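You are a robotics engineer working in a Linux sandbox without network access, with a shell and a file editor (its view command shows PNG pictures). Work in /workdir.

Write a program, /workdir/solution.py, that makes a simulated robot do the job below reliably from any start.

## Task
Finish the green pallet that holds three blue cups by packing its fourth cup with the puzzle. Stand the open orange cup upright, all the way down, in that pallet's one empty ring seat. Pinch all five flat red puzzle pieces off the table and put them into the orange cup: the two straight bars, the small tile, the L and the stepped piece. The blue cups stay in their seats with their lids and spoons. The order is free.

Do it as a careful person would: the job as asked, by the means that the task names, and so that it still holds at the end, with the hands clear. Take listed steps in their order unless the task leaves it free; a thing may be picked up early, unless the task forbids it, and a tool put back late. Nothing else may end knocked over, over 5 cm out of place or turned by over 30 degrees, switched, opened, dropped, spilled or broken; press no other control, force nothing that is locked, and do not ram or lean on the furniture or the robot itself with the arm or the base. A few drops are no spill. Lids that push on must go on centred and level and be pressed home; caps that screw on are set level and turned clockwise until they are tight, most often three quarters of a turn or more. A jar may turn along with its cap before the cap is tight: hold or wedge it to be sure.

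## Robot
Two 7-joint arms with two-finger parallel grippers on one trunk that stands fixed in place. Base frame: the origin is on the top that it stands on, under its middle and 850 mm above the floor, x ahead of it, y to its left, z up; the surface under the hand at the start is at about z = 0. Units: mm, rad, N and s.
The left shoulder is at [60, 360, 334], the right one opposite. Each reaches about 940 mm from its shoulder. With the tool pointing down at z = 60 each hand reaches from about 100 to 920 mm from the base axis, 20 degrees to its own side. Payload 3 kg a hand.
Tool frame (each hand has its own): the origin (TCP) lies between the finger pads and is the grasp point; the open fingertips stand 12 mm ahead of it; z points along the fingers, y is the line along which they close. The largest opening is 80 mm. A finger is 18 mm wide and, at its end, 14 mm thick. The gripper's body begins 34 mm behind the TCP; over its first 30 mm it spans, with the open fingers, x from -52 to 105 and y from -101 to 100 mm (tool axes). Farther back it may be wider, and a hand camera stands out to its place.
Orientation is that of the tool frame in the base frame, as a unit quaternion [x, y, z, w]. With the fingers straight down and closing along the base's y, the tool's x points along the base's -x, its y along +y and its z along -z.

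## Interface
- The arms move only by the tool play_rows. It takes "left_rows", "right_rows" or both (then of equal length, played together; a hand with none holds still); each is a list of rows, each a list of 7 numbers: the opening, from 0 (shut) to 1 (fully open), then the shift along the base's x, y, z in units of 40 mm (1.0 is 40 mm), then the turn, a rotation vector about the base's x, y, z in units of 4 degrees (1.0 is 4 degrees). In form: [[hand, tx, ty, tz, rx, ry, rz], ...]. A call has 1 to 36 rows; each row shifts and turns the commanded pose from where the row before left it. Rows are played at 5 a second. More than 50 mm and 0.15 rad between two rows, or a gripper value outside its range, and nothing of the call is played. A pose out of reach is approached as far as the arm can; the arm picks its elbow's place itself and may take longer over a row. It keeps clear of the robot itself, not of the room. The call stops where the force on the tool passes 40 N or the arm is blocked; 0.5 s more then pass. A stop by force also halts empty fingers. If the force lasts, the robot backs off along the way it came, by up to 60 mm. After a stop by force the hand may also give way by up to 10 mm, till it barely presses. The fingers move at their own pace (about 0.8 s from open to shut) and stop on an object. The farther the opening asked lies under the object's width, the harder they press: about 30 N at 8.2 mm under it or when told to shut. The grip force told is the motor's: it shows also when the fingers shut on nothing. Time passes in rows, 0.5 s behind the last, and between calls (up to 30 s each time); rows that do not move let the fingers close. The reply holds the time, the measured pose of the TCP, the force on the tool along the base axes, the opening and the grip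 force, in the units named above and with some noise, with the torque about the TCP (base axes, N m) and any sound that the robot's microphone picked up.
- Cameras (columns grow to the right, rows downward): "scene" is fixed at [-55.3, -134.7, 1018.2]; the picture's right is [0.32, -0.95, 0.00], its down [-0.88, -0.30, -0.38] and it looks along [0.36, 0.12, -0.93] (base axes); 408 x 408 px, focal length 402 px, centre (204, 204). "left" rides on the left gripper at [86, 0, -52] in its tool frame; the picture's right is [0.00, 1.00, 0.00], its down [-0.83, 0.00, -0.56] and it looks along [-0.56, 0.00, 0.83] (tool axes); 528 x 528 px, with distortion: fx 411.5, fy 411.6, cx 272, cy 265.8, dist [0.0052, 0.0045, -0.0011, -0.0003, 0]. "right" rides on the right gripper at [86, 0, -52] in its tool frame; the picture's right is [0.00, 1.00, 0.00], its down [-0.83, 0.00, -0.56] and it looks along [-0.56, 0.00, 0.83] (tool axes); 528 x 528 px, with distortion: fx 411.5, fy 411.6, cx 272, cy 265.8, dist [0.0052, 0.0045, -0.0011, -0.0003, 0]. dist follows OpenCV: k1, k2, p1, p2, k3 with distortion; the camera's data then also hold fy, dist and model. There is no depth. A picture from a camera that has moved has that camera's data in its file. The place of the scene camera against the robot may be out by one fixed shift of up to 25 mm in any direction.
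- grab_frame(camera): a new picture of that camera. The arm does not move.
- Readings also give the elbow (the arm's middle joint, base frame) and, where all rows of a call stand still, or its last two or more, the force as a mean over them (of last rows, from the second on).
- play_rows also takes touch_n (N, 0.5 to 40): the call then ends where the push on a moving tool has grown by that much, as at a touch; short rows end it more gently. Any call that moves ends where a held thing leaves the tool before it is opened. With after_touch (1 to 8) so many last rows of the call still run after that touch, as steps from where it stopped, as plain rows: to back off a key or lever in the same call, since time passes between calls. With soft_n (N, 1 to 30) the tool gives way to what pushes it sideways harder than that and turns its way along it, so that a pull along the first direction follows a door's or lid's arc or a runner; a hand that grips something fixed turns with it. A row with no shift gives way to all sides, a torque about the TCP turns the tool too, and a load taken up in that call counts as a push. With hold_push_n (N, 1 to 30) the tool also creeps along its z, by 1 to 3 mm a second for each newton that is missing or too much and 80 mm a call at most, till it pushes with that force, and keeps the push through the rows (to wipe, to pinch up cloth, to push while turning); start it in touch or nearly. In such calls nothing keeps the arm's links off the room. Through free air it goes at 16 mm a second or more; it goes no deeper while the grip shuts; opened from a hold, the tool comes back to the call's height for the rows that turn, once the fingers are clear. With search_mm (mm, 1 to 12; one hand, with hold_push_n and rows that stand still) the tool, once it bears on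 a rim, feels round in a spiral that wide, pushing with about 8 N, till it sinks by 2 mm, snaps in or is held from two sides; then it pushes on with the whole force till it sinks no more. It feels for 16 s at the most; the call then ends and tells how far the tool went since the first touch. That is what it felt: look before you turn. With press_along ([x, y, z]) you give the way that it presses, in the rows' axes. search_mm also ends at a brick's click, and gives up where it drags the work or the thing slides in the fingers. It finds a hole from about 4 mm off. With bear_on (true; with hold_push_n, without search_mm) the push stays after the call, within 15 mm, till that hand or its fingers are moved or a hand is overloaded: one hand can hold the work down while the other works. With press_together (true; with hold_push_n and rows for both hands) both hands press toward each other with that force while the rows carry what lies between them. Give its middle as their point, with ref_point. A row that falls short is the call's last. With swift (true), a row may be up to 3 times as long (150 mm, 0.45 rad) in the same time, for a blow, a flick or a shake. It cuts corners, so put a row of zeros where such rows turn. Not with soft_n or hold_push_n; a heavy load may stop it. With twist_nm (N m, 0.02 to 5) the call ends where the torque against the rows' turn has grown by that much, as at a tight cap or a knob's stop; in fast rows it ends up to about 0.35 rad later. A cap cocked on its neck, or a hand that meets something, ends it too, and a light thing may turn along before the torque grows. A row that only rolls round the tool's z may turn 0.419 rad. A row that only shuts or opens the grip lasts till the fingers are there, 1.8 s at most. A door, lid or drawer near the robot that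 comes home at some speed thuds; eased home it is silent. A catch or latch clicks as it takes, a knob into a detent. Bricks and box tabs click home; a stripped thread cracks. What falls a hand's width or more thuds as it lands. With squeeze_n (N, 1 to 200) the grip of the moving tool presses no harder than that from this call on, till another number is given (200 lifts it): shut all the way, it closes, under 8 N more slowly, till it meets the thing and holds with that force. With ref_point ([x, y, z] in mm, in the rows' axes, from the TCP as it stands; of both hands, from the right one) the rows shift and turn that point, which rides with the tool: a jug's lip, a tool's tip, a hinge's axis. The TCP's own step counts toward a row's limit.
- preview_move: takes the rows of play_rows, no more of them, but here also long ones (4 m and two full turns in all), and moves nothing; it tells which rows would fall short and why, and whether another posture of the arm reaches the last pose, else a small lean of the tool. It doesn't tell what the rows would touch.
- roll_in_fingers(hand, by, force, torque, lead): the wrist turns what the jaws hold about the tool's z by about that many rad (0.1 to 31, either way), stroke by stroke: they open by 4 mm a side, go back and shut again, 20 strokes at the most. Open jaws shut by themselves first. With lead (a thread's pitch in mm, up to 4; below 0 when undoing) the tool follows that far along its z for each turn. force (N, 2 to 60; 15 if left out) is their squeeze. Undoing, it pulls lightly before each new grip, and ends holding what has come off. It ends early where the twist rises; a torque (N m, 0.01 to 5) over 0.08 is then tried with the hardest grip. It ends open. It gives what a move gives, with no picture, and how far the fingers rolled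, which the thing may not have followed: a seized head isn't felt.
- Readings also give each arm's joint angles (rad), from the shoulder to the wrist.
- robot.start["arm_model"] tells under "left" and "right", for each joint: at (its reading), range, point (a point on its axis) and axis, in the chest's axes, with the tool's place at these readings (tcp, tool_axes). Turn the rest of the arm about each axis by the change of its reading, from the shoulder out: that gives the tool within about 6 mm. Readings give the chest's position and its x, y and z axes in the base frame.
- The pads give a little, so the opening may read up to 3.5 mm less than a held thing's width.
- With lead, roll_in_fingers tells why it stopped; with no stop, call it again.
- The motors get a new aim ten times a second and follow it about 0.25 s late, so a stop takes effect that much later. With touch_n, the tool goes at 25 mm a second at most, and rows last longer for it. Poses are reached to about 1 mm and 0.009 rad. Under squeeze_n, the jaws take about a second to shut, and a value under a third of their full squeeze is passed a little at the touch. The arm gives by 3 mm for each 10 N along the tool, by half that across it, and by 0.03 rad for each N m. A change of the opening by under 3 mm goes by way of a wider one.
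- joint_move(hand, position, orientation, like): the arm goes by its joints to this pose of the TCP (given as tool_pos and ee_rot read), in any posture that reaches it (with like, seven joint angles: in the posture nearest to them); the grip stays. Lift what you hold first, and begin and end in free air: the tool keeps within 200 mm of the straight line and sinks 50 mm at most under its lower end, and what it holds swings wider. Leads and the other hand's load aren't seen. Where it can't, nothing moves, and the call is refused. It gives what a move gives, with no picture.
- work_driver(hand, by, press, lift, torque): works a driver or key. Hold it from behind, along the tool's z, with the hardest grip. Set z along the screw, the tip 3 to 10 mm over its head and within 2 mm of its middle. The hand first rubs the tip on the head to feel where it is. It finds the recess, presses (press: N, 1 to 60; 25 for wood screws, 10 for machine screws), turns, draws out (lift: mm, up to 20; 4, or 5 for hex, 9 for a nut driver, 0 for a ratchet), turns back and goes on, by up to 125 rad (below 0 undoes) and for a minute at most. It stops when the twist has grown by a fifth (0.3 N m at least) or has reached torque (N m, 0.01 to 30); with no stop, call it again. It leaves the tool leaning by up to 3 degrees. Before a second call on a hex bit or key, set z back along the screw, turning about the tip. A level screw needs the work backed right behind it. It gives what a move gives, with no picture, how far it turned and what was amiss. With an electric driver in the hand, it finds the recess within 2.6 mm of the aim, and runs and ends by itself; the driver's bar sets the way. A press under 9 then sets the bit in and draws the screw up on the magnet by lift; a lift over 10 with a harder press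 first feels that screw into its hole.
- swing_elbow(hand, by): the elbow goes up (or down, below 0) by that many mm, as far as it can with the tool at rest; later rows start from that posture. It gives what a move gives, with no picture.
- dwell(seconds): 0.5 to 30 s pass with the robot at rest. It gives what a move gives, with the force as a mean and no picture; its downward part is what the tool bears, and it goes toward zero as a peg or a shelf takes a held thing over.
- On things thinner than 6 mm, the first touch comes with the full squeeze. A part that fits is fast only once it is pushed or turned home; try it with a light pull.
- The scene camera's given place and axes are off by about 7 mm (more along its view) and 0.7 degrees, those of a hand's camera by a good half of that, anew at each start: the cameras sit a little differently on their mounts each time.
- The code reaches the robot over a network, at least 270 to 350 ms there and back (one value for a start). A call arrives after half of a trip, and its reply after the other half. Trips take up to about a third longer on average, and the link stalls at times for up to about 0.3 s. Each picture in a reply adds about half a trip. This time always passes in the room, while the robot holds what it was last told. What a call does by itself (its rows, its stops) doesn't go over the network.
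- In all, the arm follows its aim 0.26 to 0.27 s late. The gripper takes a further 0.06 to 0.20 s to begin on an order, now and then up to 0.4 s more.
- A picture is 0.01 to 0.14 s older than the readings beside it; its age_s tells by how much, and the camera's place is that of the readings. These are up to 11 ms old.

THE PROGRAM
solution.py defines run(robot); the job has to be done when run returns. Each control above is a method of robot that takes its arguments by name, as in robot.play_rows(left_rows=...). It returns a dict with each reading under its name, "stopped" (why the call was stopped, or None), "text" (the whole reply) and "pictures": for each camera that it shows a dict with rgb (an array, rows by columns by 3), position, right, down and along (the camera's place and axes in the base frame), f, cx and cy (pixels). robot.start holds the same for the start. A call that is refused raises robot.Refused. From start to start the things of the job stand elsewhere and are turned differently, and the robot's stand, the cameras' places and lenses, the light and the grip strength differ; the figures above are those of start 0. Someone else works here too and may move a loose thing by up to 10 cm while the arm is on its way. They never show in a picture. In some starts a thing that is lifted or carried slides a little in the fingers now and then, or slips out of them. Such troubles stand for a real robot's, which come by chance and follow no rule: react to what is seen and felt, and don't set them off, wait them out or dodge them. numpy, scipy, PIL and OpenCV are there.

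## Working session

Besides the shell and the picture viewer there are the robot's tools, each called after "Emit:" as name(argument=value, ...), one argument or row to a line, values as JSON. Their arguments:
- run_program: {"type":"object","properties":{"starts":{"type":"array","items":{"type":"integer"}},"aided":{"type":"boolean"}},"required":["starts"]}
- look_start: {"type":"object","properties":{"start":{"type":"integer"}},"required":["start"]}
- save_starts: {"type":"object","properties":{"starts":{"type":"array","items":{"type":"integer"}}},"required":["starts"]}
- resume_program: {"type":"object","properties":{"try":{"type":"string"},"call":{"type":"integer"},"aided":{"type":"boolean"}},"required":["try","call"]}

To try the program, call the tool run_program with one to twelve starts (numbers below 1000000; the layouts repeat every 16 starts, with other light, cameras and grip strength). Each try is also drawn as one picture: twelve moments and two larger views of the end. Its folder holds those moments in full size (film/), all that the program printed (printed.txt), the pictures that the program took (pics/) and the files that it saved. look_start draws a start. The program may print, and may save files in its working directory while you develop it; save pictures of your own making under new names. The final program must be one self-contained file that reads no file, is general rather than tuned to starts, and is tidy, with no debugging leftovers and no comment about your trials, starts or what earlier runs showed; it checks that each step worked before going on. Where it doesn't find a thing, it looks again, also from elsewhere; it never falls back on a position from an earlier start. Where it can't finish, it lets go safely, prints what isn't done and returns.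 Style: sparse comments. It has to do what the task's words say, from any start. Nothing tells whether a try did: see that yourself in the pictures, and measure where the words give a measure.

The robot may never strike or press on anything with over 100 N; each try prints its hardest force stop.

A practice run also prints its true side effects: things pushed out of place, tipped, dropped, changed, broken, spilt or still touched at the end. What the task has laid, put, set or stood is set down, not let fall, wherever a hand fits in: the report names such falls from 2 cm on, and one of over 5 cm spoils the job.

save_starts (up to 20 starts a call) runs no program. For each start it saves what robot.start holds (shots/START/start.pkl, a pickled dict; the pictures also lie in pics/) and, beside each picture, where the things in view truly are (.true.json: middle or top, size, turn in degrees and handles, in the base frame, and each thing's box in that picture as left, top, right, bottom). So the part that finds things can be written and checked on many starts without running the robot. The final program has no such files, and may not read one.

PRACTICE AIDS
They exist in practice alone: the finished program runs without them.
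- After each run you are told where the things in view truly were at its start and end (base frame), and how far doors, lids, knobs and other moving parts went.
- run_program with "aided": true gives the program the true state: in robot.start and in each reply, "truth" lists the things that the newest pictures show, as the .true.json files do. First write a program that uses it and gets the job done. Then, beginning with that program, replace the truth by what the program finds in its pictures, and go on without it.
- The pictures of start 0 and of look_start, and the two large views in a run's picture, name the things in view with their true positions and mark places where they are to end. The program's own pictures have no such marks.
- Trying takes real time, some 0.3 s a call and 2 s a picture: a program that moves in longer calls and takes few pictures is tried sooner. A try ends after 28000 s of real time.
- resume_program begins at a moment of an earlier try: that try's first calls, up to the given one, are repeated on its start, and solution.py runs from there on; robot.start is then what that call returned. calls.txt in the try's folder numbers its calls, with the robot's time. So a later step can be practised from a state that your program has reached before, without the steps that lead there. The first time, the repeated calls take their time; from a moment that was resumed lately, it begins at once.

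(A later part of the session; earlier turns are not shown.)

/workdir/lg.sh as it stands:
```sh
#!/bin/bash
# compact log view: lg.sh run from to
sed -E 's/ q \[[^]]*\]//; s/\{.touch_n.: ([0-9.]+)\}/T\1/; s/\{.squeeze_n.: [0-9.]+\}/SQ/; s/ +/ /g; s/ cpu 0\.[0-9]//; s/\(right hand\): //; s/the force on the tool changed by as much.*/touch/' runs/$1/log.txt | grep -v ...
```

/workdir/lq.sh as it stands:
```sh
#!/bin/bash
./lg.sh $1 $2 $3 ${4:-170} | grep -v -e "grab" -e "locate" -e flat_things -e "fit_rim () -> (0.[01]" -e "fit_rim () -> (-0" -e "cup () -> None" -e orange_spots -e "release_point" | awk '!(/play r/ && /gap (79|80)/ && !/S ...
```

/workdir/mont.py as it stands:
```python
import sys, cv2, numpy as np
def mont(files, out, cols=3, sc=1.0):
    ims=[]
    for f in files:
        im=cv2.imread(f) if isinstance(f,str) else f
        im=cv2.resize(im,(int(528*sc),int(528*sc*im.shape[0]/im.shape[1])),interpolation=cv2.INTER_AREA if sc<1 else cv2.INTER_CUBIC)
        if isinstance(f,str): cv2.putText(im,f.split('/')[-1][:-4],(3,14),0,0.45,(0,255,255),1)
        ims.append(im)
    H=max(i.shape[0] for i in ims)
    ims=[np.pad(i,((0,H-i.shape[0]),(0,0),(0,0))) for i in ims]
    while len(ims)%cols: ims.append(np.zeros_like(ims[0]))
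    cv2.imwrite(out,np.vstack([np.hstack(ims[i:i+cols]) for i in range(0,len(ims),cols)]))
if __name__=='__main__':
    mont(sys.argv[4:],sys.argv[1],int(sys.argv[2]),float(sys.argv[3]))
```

Emit:
run_program(
  starts=[326,328,334,321,323,325,327,331,202,205,203,207],
  aided=true,
)

```text
start 326: the program ran to its end; ended at 404 s after 145 calls; force stops 0; side effects: none; picture: runs/021_start326/film.png
truly, at the start (base frame, mm): cup middle [404.0, -40.0, 48.0], turned 22.0 degrees; loaded pallet front right seat top [453.0, 245.0, 27.0], turned -90.0 degrees; L-shaped puzzle piece middle [370.0, -383.0, 3.0], turned -73.0 degrees; stepped puzzle piece middle [293.0, -297.0, 3.0], turned -27.0 degrees; puzzle tile middle [587.0, -335.0, 3.0], turned -161.0 degrees; puzzle bar middle [571.0, -142.0, 3.0], turned -138.0 degrees; puzzle bar middle [509.0, -437.0, 3.0], turned 18.0 degrees; coffee spoon middle [596.0, 207.0, 92.0], turned -66.0 degrees; lid stopper middle [555.0, 235.0, 131.0], turned to 0.0 degrees (shut 0.0, open 80.0); cup lid middle [570.0, 248.0, 119.0], turned -54.0 degrees; cup middle [572.0, 239.0, 75.0], turned -54.0 degrees; lid stopper middle [578.0, 340.0, 131.0], turned to 0.0 degrees (shut 0.0, open 80.0); suction tool middle [525.0, -608.0, 60.0], turned -152.0 degrees; cup lid middle [565.0, 353.0, 119.0], turned 74.0 degrees; cup lid middle [450.0, 349.0, 119.0], turned 141.0 degrees; lid stopper middle [459.0, 368.0, 131.0], turned to 0.0 degrees (shut 0.0, open 80.0)
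truly, at the end (base frame, mm): cup middle [459.0, 253.0, 75.0], turned 46.0 degrees; loaded pallet front right seat top [453.0, 246.0, 27.0], turned -90.0 degrees; puzzle tile middle [587.0, -335.0, 3.0], turned -161.0 degrees; puzzle bar middle [571.0, -142.0, 3.0], turned -138.0 degrees; puzzle bar middle [509.0, -437.0, 3.0], turned 18.0 degrees; lid stopper middle [555.0, 235.0, 131.0], turned to 0.0 degrees (shut 0.0, open 80.0); cup lid middle [570.0, 248.0, 119.0], turned -54.0 degrees; cup lid middle [450.0, 349.0, 119.0], turned 141.0 degrees; coffee spoon middle [596.0, 207.0, 92.0], turned -63.0 degrees; lid stopper middle [459.0, 368.0, 131.0], turned to 0.0 degrees (shut 0.0, open 80.0); lid stopper middle [578.0, 340.0, 131.0], turned to 0.0 degrees (shut 0.0, open 80.0); cup middle [572.0, 239.0, 75.0], turned -54.0 degrees; cup lid middle [565.0, 353.0, 119.0], turned 74.0 degrees; coffee spoon middle [415.0, 382.0, 92.0], turned 132.0 degrees; cup middle [446.0, 357.0, 75.0], turned 141.0 degrees; cup pallet middle [510.0, 299.0, 25.0], turned -90.0 degrees
truly, parts that move: lid stopper turns from 0 (shut) to 80 (open) degrees: 0 at the start, 0 to 0 on the way, 0 at the end; lid stopper turns from 0 (shut) to 80 (open) degrees: 0 at the start, 0 to 0 on the way, 0 at the end; lid stopper turns from 0 (shut) to 80 (open) degrees: 0 at the start, 0 to 0 on the way, 0 at the end; lid stopper turns from 0 (shut) to 80 (open) degrees: 0 at the start, 0 to 0 on the way, 0 at the end
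Setback: dropped on purpose
Setback: dropped on purpose

start 328: the program ran to its end; ended at 991 s after 838 calls; force stops 0; side effects: none; picture: runs/021_start328/film.png
truly, at the start (base frame, mm): cup middle [340.0, -17.0, 48.0], turned -20.0 degrees; loaded pallet front right seat top [398.0, 140.0, 27.0], turned -90.0 degrees; L-shaped puzzle piece middle [527.0, -392.0, 3.0], turned -143.0 degrees; stepped puzzle piece middle [398.0, -217.0, 3.0], turned 116.0 degrees; puzzle tile middle [393.0, -402.0, 3.0], turned -135.0 degrees; puzzle bar middle [444.0, -333.0, 3.0], turned 169.0 degrees; puzzle bar middle [530.0, -289.0, 3.0], turned -86.0 degrees; coffee spoon middle [541.0, 102.0, 92.0], turned -66.0 degrees; lid stopper middle [500.0, 129.0, 131.0], turned to 0.0 degrees (shut 0.0, open 80.0); cup lid middle [515.0, 143.0, 119.0], turned -54.0 degrees; cup middle [517.0, 134.0, 75.0], turned -54.0 degrees; suction tool middle [524.0, -608.0, 60.0], turned -152.0 degrees; lid stopper middle [523.0, 235.0, 131.0], turned to 0.0 degrees (shut 0.0, open 80.0); cup lid middle [510.0, 248.0, 119.0], turned 74.0 degrees; cup middle [514.0, 255.0, 75.0], turned 74.0 degrees; coffee spoon middle [525.0, 293.0, 92.0], turned 62.0 degrees
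truly, at the end (base frame, mm): cup middle [256.0, 134.0, 30.0], turned 89.0 degrees; loaded pallet front right seat top [398.0, 140.0, 27.0], turned -90.0 degrees; L-shaped puzzle piece middle [527.0, -392.0, 3.0], turned -143.0 degrees; stepped puzzle piece middle [398.0, -217.0, 3.0], turned 116.0 degrees; puzzle tile middle [393.0, -402.0, 3.0], turned -135.0 degrees; puzzle bar middle [444.0, -333.0, 3.0], turned 169.0 degrees; puzzle bar middle [530.0, -289.0, 3.0], turned -86.0 degrees; coffee spoon middle [360.0, 277.0, 92.0], turned 129.0 degrees; cup lid middle [396.0, 244.0, 119.0], turned 141.0 degrees; lid stopper middle [404.0, 263.0, 131.0], turned to 0.0 degrees (shut 0.0, open 80.0); cup middle [391.0, 252.0, 75.0], turned 141.0 degrees
truly, parts that move: lid stopper turns from 0 (shut) to 80 (open) degrees: 0 at the start, 0 to 0 on the way, 0 at the end; lid stopper turns from 0 (shut) to 80 (open) degrees: 0 at the start, 0 to 0 on the way, 0 at the end; lid stopper turns from 0 (shut) to 80 (open) degrees: 0 at the start, 0 to 0 on the way, 0 at the end; lid stopper turns from 0 (shut) to 80 (open) degrees: 0 at the start, 0 to 0 on the way, 0 at the end
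Setback: dropped on purpose
Setback: no way to carry the cup was found
Setback: no way to carry the cup was found
Setback: no way to carry the cup was found
Setback: no way to carry the cup was found
Setback: no way to carry the cup was found
Setback: no way to carry the cup was found
Setback: no way to carry the cup was found
Setback: no way to carry the cup was found
Setback: no way to carry the cup was found
Not done: the orange cup does not stand in its seat.
Not done: only 0 of 5 red pieces were seen going into the cup.

start 334: the program ran to its end; ended at 624 s after 233 calls; force stops 0; side effects: none; picture: runs/021_start334/film.png
truly, at the start (base frame, mm): cup middle [392.0, 98.0, 48.0], turned 74.0 degrees; loaded pallet front right seat top [453.0, 233.0, 27.0], turned -90.0 degrees; L-shaped puzzle piece middle [186.0, -181.0, 3.0], turned 94.0 degrees; stepped puzzle piece middle [338.0, -107.0, 3.0], turned -39.0 degrees; puzzle tile middle [450.0, -156.0, 3.0], turned -36.0 degrees; puzzle bar middle [604.0, -430.0, 3.0], turned 137.0 degrees; puzzle bar middle [452.0, -381.0, 3.0], turned -79.0 degrees; lid stopper middle [555.0, 222.0, 131.0], turned to 0.0 degrees (shut 0.0, open 80.0); coffee spoon middle [596.0, 195.0, 92.0], turned -66.0 degrees; cup lid middle [570.0, 236.0, 119.0], turned -54.0 degrees; lid stopper middle [578.0, 328.0, 131.0], turned to 0.0 degrees (shut 0.0, open 80.0); cup middle [572.0, 227.0, 75.0], turned -54.0 degrees; cup lid middle [565.0, 341.0, 119.0], turned 74.0 degrees; suction tool middle [524.0, -558.0, 60.0], turned -152.0 degrees; cup lid middle [451.0, 337.0, 119.0], turned 141.0 degrees; coffee spoon middle [580.0, 386.0, 92.0], turned 62.0 degrees
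truly, at the end (base frame, mm): cup middle [460.0, 226.0, 75.0], turned -45.0 degrees; loaded pallet front right seat top [453.0, 233.0, 27.0], turned -90.0 degrees; L-shaped puzzle piece middle [186.0, -181.0, 3.0], turned 94.0 degrees; stepped puzzle piece middle [338.0, -107.0, 3.0], turned -39.0 degrees; puzzle bar middle [604.0, -430.0, 3.0], turned 137.0 degrees; lid stopper middle [555.0, 222.0, 131.0], turned to 0.0 degrees (shut 0.0, open 80.0); cup lid middle [570.0, 236.0, 119.0], turned -54.0 degrees; cup lid middle [451.0, 337.0, 119.0], turned 141.0 degrees; lid stopper middle [459.0, 356.0, 131.0], turned to 0.0 degrees (shut 0.0, open 80.0); coffee spoon middle [596.0, 195.0, 92.0], turned -63.0 degrees; lid stopper middle [578.0, 328.0, 131.0], turned to 0.0 degrees (shut 0.0, open 80.0); cup middle [572.0, 227.0, 75.0], turned -54.0 degrees; cup lid middle [565.0, 341.0, 119.0], turned 74.0 degrees; coffee spoon middle [415.0, 370.0, 92.0], turned 132.0 degrees; cup middle [446.0, 345.0, 75.0], turned 141.0 degrees; cup pallet middle [510.0, 287.0, 25.0], turned -90.0 degrees
truly, parts that move: lid stopper turns from 0 (shut) to 80 (open) degrees: 0 at the start, 0 to 0 on the way, 0 at the end; lid stopper turns from 0 (shut) to 80 (open) degrees: 0 at the start, 0 to 0 on the way, 0 at the end; lid stopper turns from 0 (shut) to 80 (open) degrees: 0 at the start, 0 to 0 on the way, 0 at the end; lid stopper turns from 0 (shut) to 80 (open) degrees: 0 at the start, 0 to 0 on the way, 0 at the end
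Setback: dropped on purpose
Setback: dropped on purpose
Setback: a move ended early (stopped in row 7 (right hand): the held thing left the tool; the commanded pose is now the measured one)
Setback: a move ended early (stopped in row 6 (right hand): the held thing left the tool; the commanded pose is now the measured one)

start 321: the program ran to its end; ended at 480 s after 179 calls; force stops 0; side effects: none; picture: runs/021_start321/film.png
truly, at the start (base frame, mm): cup middle [349.0, -34.0, 48.0], turned -4.0 degrees; L-shaped puzzle piece middle [198.0, -124.0, 3.0], turned -86.0 degrees; stepped puzzle piece middle [248.0, -298.0, 3.0], turned -54.0 degrees; puzzle tile middle [540.0, -478.0, 3.0], turned 108.0 degrees; puzzle bar middle [573.0, -398.0, 3.0], turned -155.0 degrees; puzzle bar middle [445.0, -175.0, 3.0], turned 85.0 degrees; coffee spoon middle [596.0, 183.0, 92.0], turned -66.0 degrees; lid stopper middle [555.0, 211.0, 131.0], turned to 0.0 degrees (shut 0.0, open 80.0); cup lid middle [570.0, 224.0, 119.0], turned -54.0 degrees; cup middle [572.0, 215.0, 75.0], turned -54.0 degrees; suction tool middle [525.0, -608.0, 60.0], turned -152.0 degrees; lid stopper middle [578.0, 316.0, 131.0], turned to 0.0 degrees (shut 0.0, open 80.0); cup lid middle [565.0, 329.0, 119.0], turned 74.0 degrees; cup pallet middle [250.0, -605.0, 25.0], turned -90.0 degrees; cup lid middle [450.0, 325.0, 119.0], turned 141.0 degrees; cup pallet middle [510.0, 275.0, 25.0], turned -90.0 degrees
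truly, at the end (base frame, mm): cup middle [460.0, 229.0, 75.0], turned 46.0 degrees; loaded pallet front right seat top [453.0, 221.0, 27.0], turned -90.0 degrees; L-shaped puzzle piece middle [198.0, -124.0, 3.0], turned -86.0 degrees; puzzle tile middle [540.0, -478.0, 3.0], turned 108.0 degrees; puzzle bar middle [573.0, -398.0, 3.0], turned -155.0 degrees; puzzle bar middle [445.0, -175.0, 3.0], turned 85.0 degrees; lid stopper middle [555.0, 211.0, 131.0], turned to 0.0 degrees (shut 0.0, open 80.0); cup lid middle [570.0, 224.0, 119.0], turned -54.0 degrees; cup lid middle [450.0, 325.0, 119.0], turned 141.0 degrees; lid stopper middle [459.0, 344.0, 131.0], turned to 0.0 degrees (shut 0.0, open 80.0); coffee spoon middle [596.0, 183.0, 92.0], turned -63.0 degrees; lid stopper middle [578.0, 316.0, 131.0], turned to 0.0 degrees (shut 0.0, open 80.0); cup middle [572.0, 215.0, 75.0], turned -54.0 degrees; cup lid middle [565.0, 329.0, 119.0], turned 74.0 degrees; coffee spoon middle [415.0, 358.0, 92.0], turned 132.0 degrees; cup middle [446.0, 333.0, 75.0], turned 141.0 degrees
truly, parts that move: lid stopper turns from 0 (shut) to 80 (open) degrees: 0 at the start, 0 to 0 on the way, 0 at the end; lid stopper turns from 0 (shut) to 80 (open) degrees: 0 at the start, 0 to 0 on the way, 0 at the end; lid stopper turns from 0 (shut) to 80 (open) degrees: 0 at the start, 0 to 0 on the way, 0 at the end; lid stopper turns from 0 (shut) to 80 (open) degrees: 0 at the start, 0 to 0 on the way, 0 at the end; rail carriage slides from 0 (shut) to 300 (open) mm: 0 at the start, 0 to 0 on the way, 0 at the end
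Setback: the cup did not come between the fingers
Setback: dropped on purpose
Setback: dropped on purpose

start 323: the program ran to its end; ended at 721 s after 258 calls; force stops 0; side effects: none; picture: runs/021_start323/film.png
truly, at the start (base frame, mm): cup middle [361.0, -57.0, 48.0], turned 176.0 degrees; loaded pallet front right seat top [421.0, 190.0, 27.0], turned -90.0 degrees; L-shaped puzzle piece middle [429.0, -175.0, 3.0], turned 5.0 degrees; stepped puzzle piece middle [567.0, -439.0, 3.0], turned -136.0 degrees; puzzle tile middle [389.0, -439.0, 3.0], turned -7.0 degrees; puzzle bar middle [464.0, -402.0, 3.0], turned 133.0 degrees; puzzle bar middle [367.0, -207.0, 3.0], turned -5.0 degrees; suction tool middle [524.0, -558.0, 60.0], turned -152.0 degrees; lid stopper middle [523.0, 179.0, 131.0], turned to 0.0 degrees (shut 0.0, open 80.0); coffee spoon middle [564.0, 152.0, 92.0], turned -66.0 degrees; cup lid middle [538.0, 193.0, 119.0], turned -54.0 degrees; cup middle [540.0, 184.0, 75.0], turned -54.0 degrees; cup pallet middle [250.0, -555.0, 25.0], turned -90.0 degrees; cup lid middle [533.0, 298.0, 119.0], turned 74.0 degrees; cup lid middle [419.0, 294.0, 119.0], turned 141.0 degrees; lid stopper middle [427.0, 313.0, 131.0], turned to 0.0 degrees (shut 0.0, open 80.0)
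truly, at the end (base frame, mm): cup middle [427.0, 196.0, 75.0], turned 42.0 degrees; loaded pallet front right seat top [421.0, 190.0, 27.0], turned -90.0 degrees; L-shaped puzzle piece middle [429.0, -175.0, 3.0], turned 5.0 degrees; stepped puzzle piece middle [567.0, -439.0, 3.0], turned -136.0 degrees; puzzle tile middle [389.0, -439.0, 3.0], turned -7.0 degrees; lid stopper middle [523.0, 179.0, 131.0], turned to 0.0 degrees (shut 0.0, open 80.0); cup lid middle [538.0, 193.0, 119.0], turned -54.0 degrees; cup lid middle [419.0, 294.0, 119.0], turned 141.0 degrees; lid stopper middle [427.0, 313.0, 131.0], turned to 0.0 degrees (shut 0.0, open 80.0); coffee spoon middle [564.0, 152.0, 92.0], turned -64.0 degrees; lid stopper middle [546.0, 285.0, 131.0], turned to 0.0 degrees (shut 0.0, open 80.0); cup middle [540.0, 184.0, 75.0], turned -54.0 degrees; cup lid middle [533.0, 298.0, 119.0], turned 74.0 degrees; coffee spoon middle [383.0, 327.0, 92.0], turned 131.0 degrees; cup middle [414.0, 302.0, 75.0], turned 141.0 degrees; cup pallet middle [478.0, 244.0, 25.0], turned -90.0 degrees
truly, parts that move: lid stopper turns from 0 (shut) to 80 (open) degrees: 0 at the start, 0 to 0 on the way, 0 at the end; lid stopper turns from 0 (shut) to 80 (open) degrees: 0 at the start, 0 to 0 on the way, 0 at the end; lid stopper turns from 0 (shut) to 80 (open) degrees: 0 at the start, 0 to 0 on the way, 0 at the end; lid stopper turns from 0 (shut) to 80 (open) degrees: 0 at the start, 0 to 0 on the way, 0 at the end
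Setback: dropped on purpose
Setback: the cup has rolled away
Setback: the cup has rolled away
Setback: the cup has rolled away
Setback: dropped on purpose

start 325: the program ran to its end; ended at 1021 s after 741 calls; force stops 0; side effects: none; picture: runs/021_start325/film.png
truly, at the start (base frame, mm): cup middle [310.0, -30.0, 48.0], turned -52.0 degrees; loaded pallet front right seat top [330.0, 190.0, 27.0], turned -90.0 degrees; L-shaped puzzle piece middle [195.0, -303.0, 3.0], turned 13.0 degrees; stepped puzzle piece middle [254.0, -134.0, 3.0], turned -53.0 degrees; puzzle tile middle [110.0, -195.0, 3.0], turned 175.0 degrees; puzzle bar middle [624.0, -163.0, 3.0], turned -114.0 degrees; puzzle bar middle [361.0, -306.0, 3.0], turned -106.0 degrees; lid stopper middle [455.0, 285.0, 131.0], turned to 0.0 degrees (shut 0.0, open 80.0); cup lid middle [442.0, 298.0, 119.0], turned 74.0 degrees; coffee spoon middle [457.0, 343.0, 92.0], turned 62.0 degrees; lid stopper middle [432.0, 179.0, 131.0], turned to 0.0 degrees (shut 0.0, open 80.0); cup lid middle [447.0, 193.0, 119.0], turned -54.0 degrees; lid stopper middle [336.0, 313.0, 131.0], turned to 0.0 degrees (shut 0.0, open 80.0); cup lid middle [328.0, 294.0, 119.0], turned 141.0 degrees; coffee spoon middle [473.0, 152.0, 92.0], turned -66.0 degrees; cup middle [446.0, 305.0, 75.0], turned 74.0 degrees
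truly, at the end (base frame, mm): cup middle [197.0, 64.0, 30.0], turned -128.0 degrees; loaded pallet front right seat top [330.0, 190.0, 27.0], turned -90.0 degrees; L-shaped puzzle piece middle [195.0, -303.0, 3.0], turned 13.0 degrees; stepped puzzle piece middle [254.0, -134.0, 3.0], turned -53.0 degrees; puzzle tile middle [110.0, -195.0, 3.0], turned 175.0 degrees; puzzle bar middle [624.0, -163.0, 3.0], turned -114.0 degrees; puzzle bar middle [361.0, -306.0, 3.0], turned -106.0 degrees; coffee spoon middle [292.0, 327.0, 92.0], turned 130.0 degrees; cup lid middle [328.0, 294.0, 119.0], turned 141.0 degrees; lid stopper middle [336.0, 313.0, 131.0], turned to 0.0 degrees (shut 0.0, open 80.0); cup middle [323.0, 302.0, 75.0], turned 141.0 degrees; lid stopper middle [432.0, 179.0, 131.0], turned to 0.0 degrees (shut 0.0, open 80.0); cup lid middle [447.0, 193.0, 119.0], turned -54.0 degrees; coffee spoon middle [473.0, 152.0, 92.0], turned -65.0 degrees; cup lid middle [442.0, 298.0, 119.0], turned 74.0 degrees; lid stopper middle [455.0, 285.0, 131.0], turned to 0.0 degrees (shut 0.0, open 80.0)
truly, parts that move: lid stopper turns from 0 (shut) to 80 (open) degrees: 0 at the start, 0 to 0 on the way, 0 at the end; lid stopper turns from 0 (shut) to 80 (open) degrees: 0 at the start, 0 to 0 on the way, 0 at the end; lid stopper turns from 0 (shut) to 80 (open) degrees: 0 at the start, 0 to 0 on the way, 0 at the end; lid stopper turns from 0 (shut) to 80 (open) degrees: 0 at the start, 0 to 0 on the way, 0 at the end
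Setback: dropped on purpose
Setback: dropped on purpose
Setback: a move ended early (stopped in row 10 (right hand): the held thing left the tool; the commanded pose is now the measured one)
Setback: no way to carry the cup was found
Setback: no way to carry the cup was found
Setback: no way to carry the cup was found
Setback: no way to carry the cup was found
Setback: no way to carry the cup was found
Setback: no way to carry the cup was found
Setback: no way to carry the cup was found
Not done: the orange cup does not stand in its seat.
Not done: only 0 of 5 red pieces were seen going into the cup.

start 327: the program ran to its end; ended at 408 s after 151 calls; force stops 0; side effects: none; picture: runs/021_start327/film.png
truly, at the start (base frame, mm): cup middle [298.0, 26.0, 48.0], turned 72.0 degrees; loaded pallet front right seat top [453.0, 232.0, 27.0], turned -90.0 degrees; L-shaped puzzle piece middle [198.0, -333.0, 3.0], turned 30.0 degrees; stepped puzzle piece middle [566.0, -285.0, 3.0], turned -50.0 degrees; puzzle tile middle [316.0, -359.0, 3.0], turned 159.0 degrees; puzzle bar middle [564.0, -24.0, 3.0], turned 88.0 degrees; puzzle bar middle [486.0, -234.0, 3.0], turned -116.0 degrees; coffee spoon middle [596.0, 194.0, 92.0], turned -66.0 degrees; lid stopper middle [555.0, 222.0, 131.0], turned to 0.0 degrees (shut 0.0, open 80.0); cup lid middle [570.0, 235.0, 119.0], turned -54.0 degrees; cup middle [572.0, 226.0, 75.0], turned -54.0 degrees; suction tool middle [525.0, -558.0, 60.0], turned -152.0 degrees; cup lid middle [450.0, 336.0, 119.0], turned 141.0 degrees
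truly, at the end (base frame, mm): cup middle [458.0, 237.0, 75.0], turned 44.0 degrees; loaded pallet front right seat top [453.0, 233.0, 27.0], turned -90.0 degrees; stepped puzzle piece middle [566.0, -285.0, 3.0], turned -50.0 degrees; puzzle bar middle [564.0, -24.0, 3.0], turned 88.0 degrees; puzzle bar middle [486.0, -234.0, 3.0], turned -116.0 degrees; lid stopper middle [555.0, 222.0, 131.0], turned to 0.0 degrees (shut 0.0, open 80.0); cup lid middle [570.0, 235.0, 119.0], turned -54.0 degrees; cup lid middle [450.0, 336.0, 119.0], turned 141.0 degrees; lid stopper middle [459.0, 355.0, 131.0], turned to 0.0 degrees (shut 0.0, open 80.0); coffee spoon middle [596.0, 194.0, 92.0], turned -63.0 degrees; lid stopper middle [578.0, 327.0, 131.0], turned to 0.0 degrees (shut 0.0, open 80.0); cup middle [572.0, 226.0, 75.0], turned -54.0 degrees; cup lid middle [565.0, 340.0, 119.0], turned 74.0 degrees; coffee spoon middle [415.0, 369.0, 92.0], turned 132.0 degrees; cup middle [446.0, 344.0, 75.0], turned 141.0 degrees; cup pallet middle [510.0, 286.0, 25.0], turned -90.0 degrees
truly, parts that move: lid stopper turns from 0 (shut) to 80 (open) degrees: 0 at the start, 0 to 0 on the way, 0 at the end; lid stopper turns from 0 (shut) to 80 (open) degrees: 0 at the start, 0 to 0 on the way, 0 at the end; lid stopper turns from 0 (shut) to 80 (open) degrees: 0 at the start, 0 to 0 on the way, 0 at the end; lid stopper turns from 0 (shut) to 80 (open) degrees: 0 at the start, 0 to 0 on the way, 0 at the end
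Setback: dropped on purpose
Setback: dropped on purpose

start 331: the program ran to its end; ended at 389 s after 143 calls; force stops 0; side effects: none; picture: runs/021_start331/film.png
truly, at the start (base frame, mm): cup middle [342.0, -169.0, 48.0], turned 88.0 degrees; loaded pallet front right seat top [453.0, 121.0, 27.0], turned -90.0 degrees; L-shaped puzzle piece middle [509.0, -158.0, 3.0], turned 4.0 degrees; stepped puzzle piece middle [664.0, -660.0, -5.0], turned -86.0 degrees; puzzle tile middle [255.0, -285.0, 3.0], turned -101.0 degrees; puzzle bar middle [420.0, -249.0, 3.0], turned -49.0 degrees; puzzle bar middle [556.0, -374.0, 3.0], turned 124.0 degrees; lid stopper middle [555.0, 111.0, 131.0], turned to 0.0 degrees (shut 0.0, open 80.0); coffee spoon middle [596.0, 83.0, 92.0], turned -66.0 degrees; cup lid middle [570.0, 124.0, 119.0], turned -54.0 degrees; suction tool middle [525.0, -558.0, 60.0], turned -152.0 degrees; cup middle [572.0, 115.0, 75.0], turned -54.0 degrees; lid stopper middle [578.0, 216.0, 131.0], turned to 0.0 degrees (shut 0.0, open 80.0); cup lid middle [450.0, 225.0, 119.0], turned 141.0 degrees; lid stopper middle [459.0, 244.0, 131.0], turned to 0.0 degrees (shut 0.0, open 80.0); cup lid middle [565.0, 229.0, 119.0], turned 74.0 degrees
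truly, at the end (base frame, mm): cup middle [460.0, 128.0, 75.0], turned 44.0 degrees; loaded pallet front right seat top [453.0, 122.0, 27.0], turned -90.0 degrees; L-shaped puzzle piece middle [509.0, -158.0, 3.0], turned 4.0 degrees; stepped puzzle piece middle [664.0, -660.0, -5.0], turned -86.0 degrees; puzzle tile middle [255.0, -285.0, 3.0], turned -101.0 degrees; puzzle bar middle [420.0, -249.0, 3.0], turned -49.0 degrees; puzzle bar middle [556.0, -374.0, 3.0], turned 124.0 degrees; lid stopper middle [555.0, 111.0, 131.0], turned to 0.0 degrees (shut 0.0, open 80.0); cup lid middle [570.0, 124.0, 119.0], turned -54.0 degrees; cup lid middle [450.0, 226.0, 119.0], turned 141.0 degrees; lid stopper middle [459.0, 244.0, 131.0], turned to 0.0 degrees (shut 0.0, open 80.0); coffee spoon middle [596.0, 83.0, 92.0], turned -63.0 degrees; lid stopper middle [578.0, 216.0, 131.0], turned to 0.0 degrees (shut 0.0, open 80.0); cup middle [572.0, 115.0, 75.0], turned -54.0 degrees; cup lid middle [565.0, 229.0, 119.0], turned 74.0 degrees; coffee spoon middle [415.0, 258.0, 92.0], turned 133.0 degrees
truly, parts that move: lid stopper turns from 0 (shut) to 80 (open) degrees: 0 at the start, 0 to 0 on the way, 0 at the end; lid stopper turns from 0 (shut) to 80 (open) degrees: 0 at the start, 0 to 0 on the way, 0 at the end; lid stopper turns from 0 (shut) to 80 (open) degrees: 0 at the start, 0 to 0 on the way, 0 at the end; lid stopper turns from 0 (shut) to 80 (open) degrees: 0 at the start, 0 to 0 on the way, 0 at the end
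Setback: dropped on purpose
Setback: dropped on purpose

start 202: the program ran to its end; ended at 1017 s after 436 calls; force stops 0; side effects: none; picture: runs/021_start202/film.png
truly, at the start (base frame, mm): cup middle [278.0, -89.0, 48.0], turned -160.0 degrees; loaded pallet front right seat top [453.0, 127.0, 27.0], turned -90.0 degrees; L-shaped puzzle piece middle [569.0, -245.0, 3.0], turned 57.0 degrees; stepped puzzle piece middle [516.0, -327.0, 3.0], turned 12.0 degrees; puzzle tile middle [285.0, -359.0, 3.0], turned -11.0 degrees; puzzle bar middle [513.0, -166.0, 3.0], turned 61.0 degrees; puzzle bar middle [508.0, -402.0, 3.0], turned -86.0 degrees; suction tool middle [524.0, -558.0, 60.0], turned -152.0 degrees; lid stopper middle [555.0, 116.0, 131.0], turned to 0.0 degrees (shut 0.0, open 80.0); cup lid middle [570.0, 130.0, 119.0], turned -54.0 degrees; coffee spoon middle [596.0, 89.0, 92.0], turned -66.0 degrees; lid stopper middle [578.0, 222.0, 131.0], turned to 0.0 degrees (shut 0.0, open 80.0); cup lid middle [451.0, 231.0, 119.0], turned 141.0 degrees; lid stopper middle [459.0, 250.0, 131.0], turned to 0.0 degrees (shut 0.0, open 80.0); cup middle [572.0, 121.0, 75.0], turned -54.0 degrees; cup lid middle [565.0, 235.0, 119.0], turned 74.0 degrees
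truly, at the end (base frame, mm): cup middle [459.0, 131.0, 75.0], turned 41.0 degrees; loaded pallet front right seat top [453.0, 127.0, 27.0], turned -90.0 degrees; L-shaped puzzle piece middle [453.0, 126.0, 53.0], turned 89.0 degrees; stepped puzzle piece middle [455.0, 122.0, 41.0], turned 73.0 degrees; puzzle tile middle [452.0, 121.0, 60.0], turned 85.0 degrees; puzzle bar middle [451.0, 126.0, 34.0], turned 129.0 degrees; puzzle bar middle [454.0, 129.0, 47.0], turned -62.0 degrees; lid stopper middle [555.0, 116.0, 131.0], turned to 0.0 degrees (shut 0.0, open 80.0); cup lid middle [570.0, 130.0, 119.0], turned -54.0 degrees; cup lid middle [451.0, 231.0, 119.0], turned 141.0 degrees; lid stopper middle [459.0, 250.0, 131.0], turned to 0.0 degrees (shut 0.0, open 80.0); coffee spoon middle [596.0, 89.0, 92.0], turned -62.0 degrees; lid stopper middle [578.0, 222.0, 131.0], turned to 0.0 degrees (shut 0.0, open 80.0); cup lid middle [565.0, 235.0, 119.0], turned 74.0 degrees; coffee spoon middle [415.0, 264.0, 92.0], turned 133.0 degrees; cup middle [572.0, 121.0, 75.0], turned -54.0 degrees
truly, parts that move: lid stopper turns from 0 (shut) to 80 (open) degrees: 0 at the start, 0 to 0 on the way, 0 at the end; lid stopper turns from 0 (shut) to 80 (open) degrees: 0 at the start, 0 to 0 on the way, 0 at the end; lid stopper turns from 0 (shut) to 80 (open) degrees: 0 at the start, 0 to 0 on the way, 0 at the end; lid stopper turns from 0 (shut) to 80 (open) degrees: 0 at the start, 0 to 0 on the way, 0 at the end
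Setback: dropped on purpose
Setback: dropped on purpose
Setback: dropped on purpose
Setback: dropped on purpose
Setback: dropped on purpose
Setback: the L is not where it was
Setback: the stepped piece is not where it was
Setback: the fingers touched something above the piece's foot
Done: the cup is seated and holds the five red pieces.

start 205: the program ran to its end; ended at 1568 s after 655 calls; force stops 0; side effects: none; picture: runs/021_start205/film.png
truly, at the start (base frame, mm): cup middle [278.0, -65.0, 48.0], turned -92.0 degrees; loaded pallet front right seat top [403.0, 91.0, 27.0], turned -90.0 degrees; L-shaped puzzle piece middle [329.0, -321.0, 3.0], turned 64.0 degrees; stepped puzzle piece middle [470.0, -405.0, 3.0], turned -172.0 degrees; puzzle tile middle [528.0, -280.0, 3.0], turned -156.0 degrees; puzzle bar middle [381.0, -296.0, 3.0], turned 89.0 degrees; puzzle bar middle [455.0, -474.0, 3.0], turned -67.0 degrees; lid stopper middle [505.0, 81.0, 131.0], turned to 0.0 degrees (shut 0.0, open 80.0); coffee spoon middle [546.0, 53.0, 92.0], turned -66.0 degrees; cup lid middle [520.0, 94.0, 119.0], turned -54.0 degrees; lid stopper middle [528.0, 186.0, 131.0], turned to 0.0 degrees (shut 0.0, open 80.0); cup middle [522.0, 85.0, 75.0], turned -54.0 degrees; cup lid middle [515.0, 199.0, 119.0], turned 74.0 degrees; cup middle [519.0, 207.0, 75.0], turned 74.0 degrees; suction tool middle [475.0, -608.0, 60.0], turned -152.0 degrees; cup pallet middle [460.0, 145.0, 25.0], turned -90.0 degrees
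truly, at the end (base frame, mm): cup middle [410.0, 87.0, 75.0], turned -44.0 degrees; L-shaped puzzle piece middle [404.0, 93.0, 51.0], turned -64.0 degrees; stepped puzzle piece middle [400.0, 95.0, 66.0], turned 95.0 degrees; puzzle tile middle [416.0, 105.0, 44.0], turned -47.0 degrees; puzzle bar middle [396.0, 84.0, 57.0], turned 139.0 degrees; puzzle bar middle [397.0, 55.0, 3.0], turned 120.0 degrees; lid stopper middle [505.0, 81.0, 131.0], turned to 0.0 degrees (shut 0.0, open 80.0); cup lid middle [520.0, 94.0, 119.0], turned -54.0 degrees; coffee spoon middle [546.0, 53.0, 92.0], turned -62.0 degrees; cup middle [522.0, 85.0, 75.0], turned -54.0 degrees; cup lid middle [400.0, 195.0, 119.0], turned 141.0 degrees; lid stopper middle [528.0, 186.0, 131.0], turned to 0.0 degrees (shut 0.0, open 80.0); lid stopper middle [409.0, 214.0, 131.0], turned to 0.0 degrees (shut 0.0, open 80.0); cup lid middle [515.0, 199.0, 119.0], turned 74.0 degrees; cup middle [396.0, 203.0, 75.0], turned 141.0 degrees; cup pallet middle [460.0, 145.0, 25.0], turned -90.0 degrees
truly, parts that move: lid stopper turns from 0 (shut) to 80 (open) degrees: 0 at the start, 0 to 0 on the way, 0 at the end; lid stopper turns from 0 (shut) to 80 (open) degrees: 0 at the start, 0 to 0 on the way, 0 at the end; lid stopper turns from 0 (shut) to 80 (open) degrees: 0 at the start, 0 to 0 on the way, 0 at the end; lid stopper turns from 0 (shut) to 80 (open) degrees: 0 at the start, 0 to 0 on the way, 0 at the end
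Setback: dropped on purpose
Setback: dropped on purpose
Setback: dropped on purpose
Setback: dropped on purpose
Setback: dropped on purpose
Setback: the stepped piece does not stay in its place
Setback: the piece is not squarely between the fingers
Setback: the hand cannot get at the L
Setback: the hand cannot get at the bar
Setback: the hand cannot get at the bar
Setback: the fingertips cannot get at the piece
Setback: the hand cannot get at the bar
Setback: the fingertips cannot get at the piece
Setback: the hand cannot get at the bar
Setback: the fingertips cannot get at the piece
Setback: the fingertips cannot get at the piece
Setback: the fingertips cannot get at the piece
Setback: the hand cannot get at the bar
Setback: the fingertips cannot get at the piece
Not done: only 4 of 5 red pieces were seen going into the cup.

start 203: the program ran to its end; ended at 1111 s after 468 calls; force stops 0; side effects: none; picture: runs/021_start203/film.png
truly, at the start (base frame, mm): cup middle [342.0, -169.0, 48.0], turned 88.0 degrees; loaded pallet front right seat top [453.0, 121.0, 27.0], turned -90.0 degrees; L-shaped puzzle piece middle [509.0, -158.0, 3.0], turned 4.0 degrees; stepped puzzle piece middle [664.0, -660.0, -5.0], turned -86.0 degrees; puzzle tile middle [255.0, -285.0, 3.0], turned -101.0 degrees; puzzle bar middle [420.0, -249.0, 3.0], turned -49.0 degrees; puzzle bar middle [556.0, -374.0, 3.0], turned 124.0 degrees; suction tool middle [524.0, -558.0, 60.0], turned -152.0 degrees; lid stopper middle [555.0, 110.0, 131.0], turned to 0.0 degrees (shut 0.0, open 80.0); coffee spoon middle [596.0, 83.0, 92.0], turned -66.0 degrees; cup lid middle [570.0, 124.0, 119.0], turned -54.0 degrees; cup middle [572.0, 115.0, 75.0], turned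 -54.0 degrees; lid stopper middle [578.0, 216.0, 131.0], turned to 0.0 degrees (shut 0.0, open 80.0); cup pallet middle [250.0, -555.0, 25.0], turned -90.0 degrees; cup lid middle [565.0, 229.0, 119.0], turned 74.0 degrees; cup lid middle [451.0, 225.0, 119.0], turned 141.0 degrees
truly, at the end (base frame, mm): cup middle [460.0, 128.0, 75.0], turned 46.0 degrees; loaded pallet front right seat top [453.0, 121.0, 27.0], turned -90.0 degrees; L-shaped puzzle piece middle [455.0, 120.0, 44.0], turned 125.0 degrees; stepped puzzle piece middle [450.0, 118.0, 56.0], turned 12.0 degrees; puzzle tile middle [452.0, 118.0, 68.0], turned 84.0 degrees; puzzle bar middle [452.0, 128.0, 47.0], turned 19.0 degrees; puzzle bar middle [447.0, 125.0, 61.0], turned -98.0 degrees; lid stopper middle [555.0, 110.0, 131.0], turned to 0.0 degrees (shut 0.0, open 80.0); cup lid middle [570.0, 124.0, 119.0], turned -54.0 degrees; cup lid middle [451.0, 225.0, 119.0], turned 141.0 degrees; lid stopper middle [459.0, 244.0, 131.0], turned to 0.0 degrees (shut 0.0, open 80.0); coffee spoon middle [596.0, 83.0, 92.0], turned -62.0 degrees; lid stopper middle [578.0, 216.0, 131.0], turned to 0.0 degrees (shut 0.0, open 80.0); cup lid middle [565.0, 229.0, 119.0], turned 74.0 degrees; coffee spoon middle [415.0, 258.0, 92.0], turned 133.0 degrees; cup middle [572.0, 115.0, 75.0], turned -54.0 degrees
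truly, parts that move: lid stopper turns from 0 (shut) to 80 (open) degrees: 0 at the start, 0 to 0 on the way, 0 at the end; lid stopper turns from 0 (shut) to 80 (open) degrees: 0 at the start, 0 to 0 on the way, 0 at the end; lid stopper turns from 0 (shut) to 80 (open) degrees: 0 at the start, 0 to 0 on the way, 0 at the end; lid stopper turns from 0 (shut) to 80 (open) degrees: 0 at the start, 0 to 0 on the way, 0 at the end
Setback: dropped on purpose
Setback: dropped on purpose
Setback: the piece is not squarely between the fingers
Setback: dropped on purpose
Setback: dropped on purpose
Setback: dropped on purpose
Setback: the fingers touched something above the piece's foot
Setback: the fingers touched something above the piece's foot
Setback: the fingers touched something above the piece's foot
Setback: the fingers touched something above the piece's foot
Setback: the fingers touched something above the piece's foot
Done: the cup is seated and holds the five red pieces.

start 207: the program ran to its end; ended at 1603 s after 599 calls; force stops 0; side effects: none; picture: runs/021_start207/film.png
truly, at the start (base frame, mm): cup middle [280.0, -95.0, 48.0], turned -159.0 degrees; loaded pallet front right seat top [453.0, 71.0, 27.0], turned -90.0 degrees; L-shaped puzzle piece middle [409.0, -346.0, 3.0], turned 63.0 degrees; stepped puzzle piece middle [430.0, -719.0, 41.0], turned 166.0 degrees; puzzle tile middle [594.0, -556.0, 3.0], turned 57.0 degrees; puzzle bar middle [576.0, -265.0, 3.0], turned -92.0 degrees; puzzle bar middle [470.0, -307.0, 3.0], turned 24.0 degrees; lid stopper middle [555.0, 60.0, 131.0], turned to 0.0 degrees (shut 0.0, open 80.0); cup lid middle [570.0, 74.0, 119.0], turned -54.0 degrees; coffee spoon middle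 [596.0, 33.0, 92.0], turned -66.0 degrees; lid stopper middle [578.0, 166.0, 131.0], turned to 0.0 degrees (shut 0.0, open 80.0); cup middle [572.0, 65.0, 75.0], turned -54.0 degrees; cup lid middle [565.0, 179.0, 119.0], turned 74.0 degrees; cup lid middle [451.0, 175.0, 119.0], turned 141.0 degrees; cup middle [569.0, 186.0, 75.0], turned 74.0 degrees; cup middle [446.0, 183.0, 75.0], turned 141.0 degrees
truly, at the end (base frame, mm): cup middle [459.0, 76.0, 75.0], turned 46.0 degrees; loaded pallet front right seat top [453.0, 71.0, 27.0], turned -90.0 degrees; L-shaped puzzle piece middle [432.0, 8.0, 18.0], turned -114.0 degrees; stepped puzzle piece middle [424.0, -726.0, 52.0], turned 128.0 degrees; puzzle bar middle [455.0, 72.0, 40.0], turned -12.0 degrees; puzzle bar middle [526.0, 39.0, 33.0], turned -153.0 degrees; lid stopper middle [555.0, 60.0, 131.0], turned to 0.0 degrees (shut 0.0, open 80.0); cup lid middle [570.0, 74.0, 119.0], turned -54.0 degrees; coffee spoon middle [595.0, 33.0, 92.0], turned -57.0 degrees; cup lid middle [451.0, 175.0, 119.0], turned 141.0 degrees; lid stopper middle [459.0, 194.0, 131.0], turned to 0.0 degrees (shut 0.0, open 80.0); coffee spoon middle [416.0, 208.0, 92.0], turned 138.0 degrees; cup middle [572.0, 65.0, 75.0], turned -54.0 degrees; cup middle [446.0, 183.0, 75.0], turned 141.0 degrees; lid stopper middle [578.0, 166.0, 131.0], turned to 0.0 degrees (shut 0.0, open 80.0); cup lid middle [565.0, 179.0, 119.0], turned 74.0 degrees
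truly, parts that move: lid stopper turns from 0 (shut) to 80 (open) degrees: 0 at the start, 0 to 0 on the way, 0 at the end; lid stopper turns from 0 (shut) to 80 (open) degrees: 0 at the start, 0 to 0 on the way, 0 at the end; lid stopper turns from 0 (shut) to 80 (open) degrees: 0 at the start, 0 to 0 on the way, 0 at the end; lid stopper turns from 0 (shut) to 80 (open) degrees: 0 at the start, 0 to 0 on the way, 0 at the end
Setback: dropped on purpose
Setback: dropped on purpose
Setback: the bar is not where it was
Setback: dropped on purpose
Setback: a move ended early (stopped in row 5 (right hand): the held thing left the tool; the commanded pose is now the measured one)
Setback: dropped on purpose
Setback: dropped on purpose
Setback: the piece is not squarely between the fingers
Setback: the hand cannot get at the bar
Setback: no piece to draw out is in sight
Setback: the hand cannot get at the bar
Setback: the hand cannot get at the bar
Setback: the piece is not squarely between the fingers
Setback: the hand cannot get at the bar
Setback: the fingertips cannot get at the piece
Setback: no piece to draw out is in sight
Setback: the hand cannot get at the bar
Setback: the bar is not where it was
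Setback: the piece is not squarely between the fingers
Setback: the fingertips cannot get at the piece
Setback: no piece to draw out is in sight
Setback: the hand cannot get at the bar
Setback: the bar is not where it was
Setback: the hand cannot get at the bar
Setback: the fingertips cannot get at the piece
Setback: no piece to draw out is in sight
Setback: the hand cannot get at the bar
Setback: the bar is not where it was
Setback: the piece is not squarely between the fingers
Setback: the fingertips cannot get at the piece
Setback: no piece to draw out is in sight
Setback: the hand cannot get at the bar
Setback: the bar is not where it was
Setback: the hand cannot get at the bar
Setback: the fingertips cannot get at the piece
Setback: no piece to draw out is in sight
Setback: the hand cannot get at the bar
Not done: only 2 of 5 red pieces were seen going into the cup.
```

```bash
cd /workdir; ./lq.sh 021_start321 30 42 200 | grep -v fit_piece; echo; ./lq.sh 021_start323 60 160 200 | grep -e fit_held -e find_fallen -e '!!' | head -20; for r in 328 325; do echo $r; grep "preview" runs/021_start$r/log.txt | sed -E 's/.*\(row [0-9]+: ([^;]*);.*/\1/; s/.*preview //' | cut -c1-50 | sort | uniq -c; grep -e find_fallen -e free_spot runs/021_start$r/log.txt | tail -3 | cut -c1-200; done
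```

```text
30 measure_seat () -> None
34 fit_rim () -> (0.76, [341.09 -32.1 95. ])
34 find_standing_cup () -> Cup([341.1 -32.1 0. ] axis [0. 0. 1.] loop [ 1. -0.05 0. ] tilt 0.0)
35 preview every row is in reach
36 play r 18 [327.9 -73.8 157.9] [-18. 0. 8.2] gap 32.0 
37 fit_rim () -> (0.83, [341.12 -32.83 95. ])
37 hover_over_cup () -> Hold(1 [330. -69. 83. -18. 0. 8.] -> [472. 189. 110. 30. 0. 8.] gap 32 w 4)
38 play r 21 T2.0 [330. -69.4 82.1] [-18. -0.2 7.8] gap 32.0 
39 play r 3 SQ [330. -69.5 82.1] [-18. -0.2 7.8] gap 0.1 
40 play r 3 SQ [330. -69.5 82.1] [-18. -0.2 7.8] gap 31.9 
41 play r 6 [327.8 -74.7 157.4] [-18. 0. 8.2] gap 31.9 
41 !! grip_cup the cup did not come between the fingers
41 !! move_cup the cup did not come between the fingers
41 !! seat_cup the cup did not come between the fingers
42 play r 4 [329.1 -75.3 330.1] [-18. 0. 8.2] gap 31.9 

61 find_fallen_cup () -> Cup([383.3 73.1 29.2] axis [ 0.67 -0.7 0.24] loop [ 0.74 0.67 -0.09] tilt 76.0)
69 find_fallen_cup () -> Cup([382.2 75.2 25.8] axis [ 0.71 -0.69 0.16] loop [0.68 0.72 0.14] tilt 80.7)
73 fit_held_cup () -> Cup([384.5 64.7 31. ] axis [ 0.76 -0.62 0.16] loop [0.62 0.78 0.08] tilt 80.6)
73 !! hover_over_cup the cup has rolled away
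73 !! move_cup the cup has rolled away
73 !! seat_cup the cup has rolled away
93 find_fallen_cup () -> Cup([383.7 62.7 28.1] axis [ 0.83 -0.53 0.18] loop [0.54 0.84 0.01] tilt 79.7)
101 find_fallen_cup () -> Cup([386.1 60.4 25. ] axis [ 0.93 -0.32 0.16] loop [ 0.33 0.94 -0. ] tilt 80.6)
104 fit_held_cup () -> Cup([392.8 51.7 31.7] axis [ 0.95 -0.25 0.16] loop [ 0.26 0.96 -0.05] tilt 80.8)
104 !! hover_over_cup the cup has rolled away
104 !! move_cup the cup has rolled away
104 !! seat_cup the cup has rolled away
125 find_fallen_cup () -> Cup([393.3 47.7 26.5] axis [ 0.97 -0.11 0.23] loop [-0.16 -0.97 0.18] tilt 76.9)
133 find_fallen_cup () -> Cup([396.4 38.6 28. ] axis [0.98 0.12 0.16] loop [-0.12 0.99 0.01] tilt 80.9)
136 fit_held_cup () -> Cup([405.3 37.7 33.1] axis [0.98 0.15 0.16] loop [-0.15 0.99 -0.01] tilt 80.8)
136 !! hover_over_cup the cup has rolled away
136 !! move_cup the cup has rolled away
136 !! seat_cup the cup has rolled away
155 find_fallen_cup () -> Cup([406.8 35.3 31.5] axis [0.89 0.27 0.36] loop [-0.45 0.52 0.73] tilt 69.1)
328
      1 every row is in reach
    358 the arm would meet the other arm
    182 the arm would meet the robot's body
[777   964s 2105r]    find_fallen_cup () -> Cup([298.9 121.9  27.7] axis [-0.98  0.1   0.18] loop [-0.01  0.86 -0.51] tilt 79.8) cpu 2.2
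[777   964s 2105r] >> free_spot
[777   964s 2105r]    free_spot () -> [275.96  46.16   0.  ] cpu 0.0
325
      3 every row is in reach
    420 the arm would meet the other arm
      4 the arm would meet the robot's body
[680   991s 1948r]    find_fallen_cup () -> Cup([237.9  46.3  28.2] axis [-0.82  0.53  0.21] loop [-0.55 -0.66 -0.52] tilt 78.0) cpu 1.8
[680   991s 1948r] >> free_spot
[680   991s 1948r]    free_spot () -> [247.79  -6.82   0.  ] cpu 0.0
```

```bash
cd /workdir && grep "preview" runs/021_start328/log.txt | sed -n '2,5p;40,42p' | cut -c1-260; ./lq.sh 021_start328 60 140 200 | grep -v -e preview -e fit_piece | head; grep "preview" runs/021_start325/log.txt | sed -n '5,8p;40,42p' | cut -c1-260;  ./lq.sh 021_start321 60 75 200 | grep -v fit_piece | head; python3 mont.py tmp/o.png 3 0.8 runs/021_start328/film/{04,06,11}* runs/021_start325/film/{05,07,11}*
```

```text
[ 74   183s  329r] preview right hand would fall short: row 3, 4, 5, 6, 7, 8, 9, 10, 11, 12, 13, 14, 15, 16, 17, 18, 19, 20, 21 (row 3: the arm would meet the other arm; short by 1.0 mm and 0.052 rad; another posture of the arm
[ 75   183s  332r] preview right hand would fall short: row 3, 4, 5, 6, 7, 8, 9, 10, 11, 12, 13, 14, 15, 16, 17, 18, 19, 20, 21, 22 (row 3: the arm would meet the other arm; short by 1.0 mm and 0.052 rad; another posture of the
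[ 76   183s  334r] preview right hand would fall short: row 13, 14, 15, 16, 17 (row 13: the arm would meet the robot's body; short by 2.0 mm and 0.087 rad; another posture of the arm reaches the last pose)
[ 77   183s  336r] preview right hand would fall short: row 13, 14, 15, 16, 17 (row 13: the arm would meet the robot's body; short by 2.0 mm and 0.087 rad; another posture of the arm reaches the last pose)
[112   183s  414r] preview right hand would fall short: row 3, 4, 5, 6, 7, 8, 9, 10, 11, 12, 13, 14, 15, 16, 17, 18, 19, 20, 21, 22 (row 3: the arm would meet the other arm; short by 2.0 mm and 0.105 rad; another posture of the
[113   183s  417r] preview right hand would fall short: row 13, 14, 15, 16, 17, 18, 19, 20, 21, 22, 23 (row 13: the arm would meet the other arm; short by 4.0 mm and 0.209 rad; another posture of the arm reaches the last pose)
[114   183s  419r] preview right hand would fall short: row 13, 14, 15, 16, 17, 18, 19, 20, 21, 22, 23 (row 13: the arm would meet the other arm; short by 4.0 mm and 0.209 rad; another posture of the arm reaches the last pose)
63 fit_rim () -> (0.46, [38.66 -3.06 95. ])
63 find_fallen_cup () -> Cup([298.4 121.3 29.3] axis [-0.97 0.09 0.21] loop [-0.02 0.89 -0.46] tilt 77.9)
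63 survey () -> None
71 joint_move [0.927, 0.0, 0.164, 2.087, -0.113, 1.007, -1.988] [328.7, 125.8, 330.4] None
73 fit_rim () -> (0.37, [481.9 51.94 122. ])
73 find_fallen_cup () -> Cup([298.9 121.8 27.8] axis [-0.98 0.1 0.18] loop [-0. 0.86 -0.51] tilt 79.8)
73 free_spot () -> [275.96 46.16 0. ]
133 !! hover_over_cup no way to carry the cup was found
133 !! move_cup no way to carry the cup was found
133 !! seat_cup no way to carry the cup was found
[ 74   178s  339r] preview right hand would fall short: row 12, 13, 14, 15, 16, 17, 18 (row 12: the arm would meet the robot's body; short by 1.0 mm and 0.105 rad; another posture of the arm reaches the last pose)
[ 75   178s  340r] preview every row is in reach
[113   283s  493r] preview every row is in reach
[153   393s  613r] preview right hand would fall short: row 2, 3, 4, 5, 6, 7, 8, 9, 10, 11, 12, 13, 14, 15, 16, 17, 18, 19 (row 2: the arm would meet the other arm; short by 3.0 mm and 0.209 rad; another posture of the arm reac
[185   393s  679r] preview right hand would fall short: row 11, 12, 13, 14, 15, 16, 17, 18, 19, 20 (row 11: the arm would meet the other arm; short by 2.0 mm and 0.175 rad; another posture of the arm reaches the last pose)
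[186   393s  680r] preview right hand would fall short: row 11, 12, 13, 14, 15, 16, 17, 18, 19, 20 (row 11: the arm would meet the other arm; short by 2.0 mm and 0.175 rad; another posture of the arm reaches the last pose)
[187   393s  682r] preview right hand would fall short: row 2, 3, 4, 5, 6, 7, 8, 9, 10, 11, 12, 13, 14, 15, 16, 17, 18 (row 2: the arm would meet the other arm; short by 10.0 mm and 0.244 rad; another posture of the arm reaches
60 fit_rim () -> (0.78, [376.73 36.03 95. ])
60 find_standing_cup () -> Cup([376.7 36. 0. ] axis [0. 0. 1.] loop [ 1. -0.05 0. ] tilt 0.0)
60 survey () -> None
65 measure_seat () -> None
70 fit_rim () -> (0.74, [376.29 36.12 95. ])
70 find_standing_cup () -> Cup([376.3 36.1 0. ] axis [0. 0. 1.] loop [ 1. -0.05 0. ] tilt 0.0)
71 preview every row is in reach
72 play r 18 [363.5 -5.1 156.8] [-18. 0.2 8. ] gap 32.5 
73 fit_rim () -> (0.79, [376.73 35.52 95. ])
73 hover_over_cup () -> Hold(1 [365. -0. 83. -18. 0. 8.] -> [472. 189. 110. 30. 0. 8.] gap 32 w 4)
```

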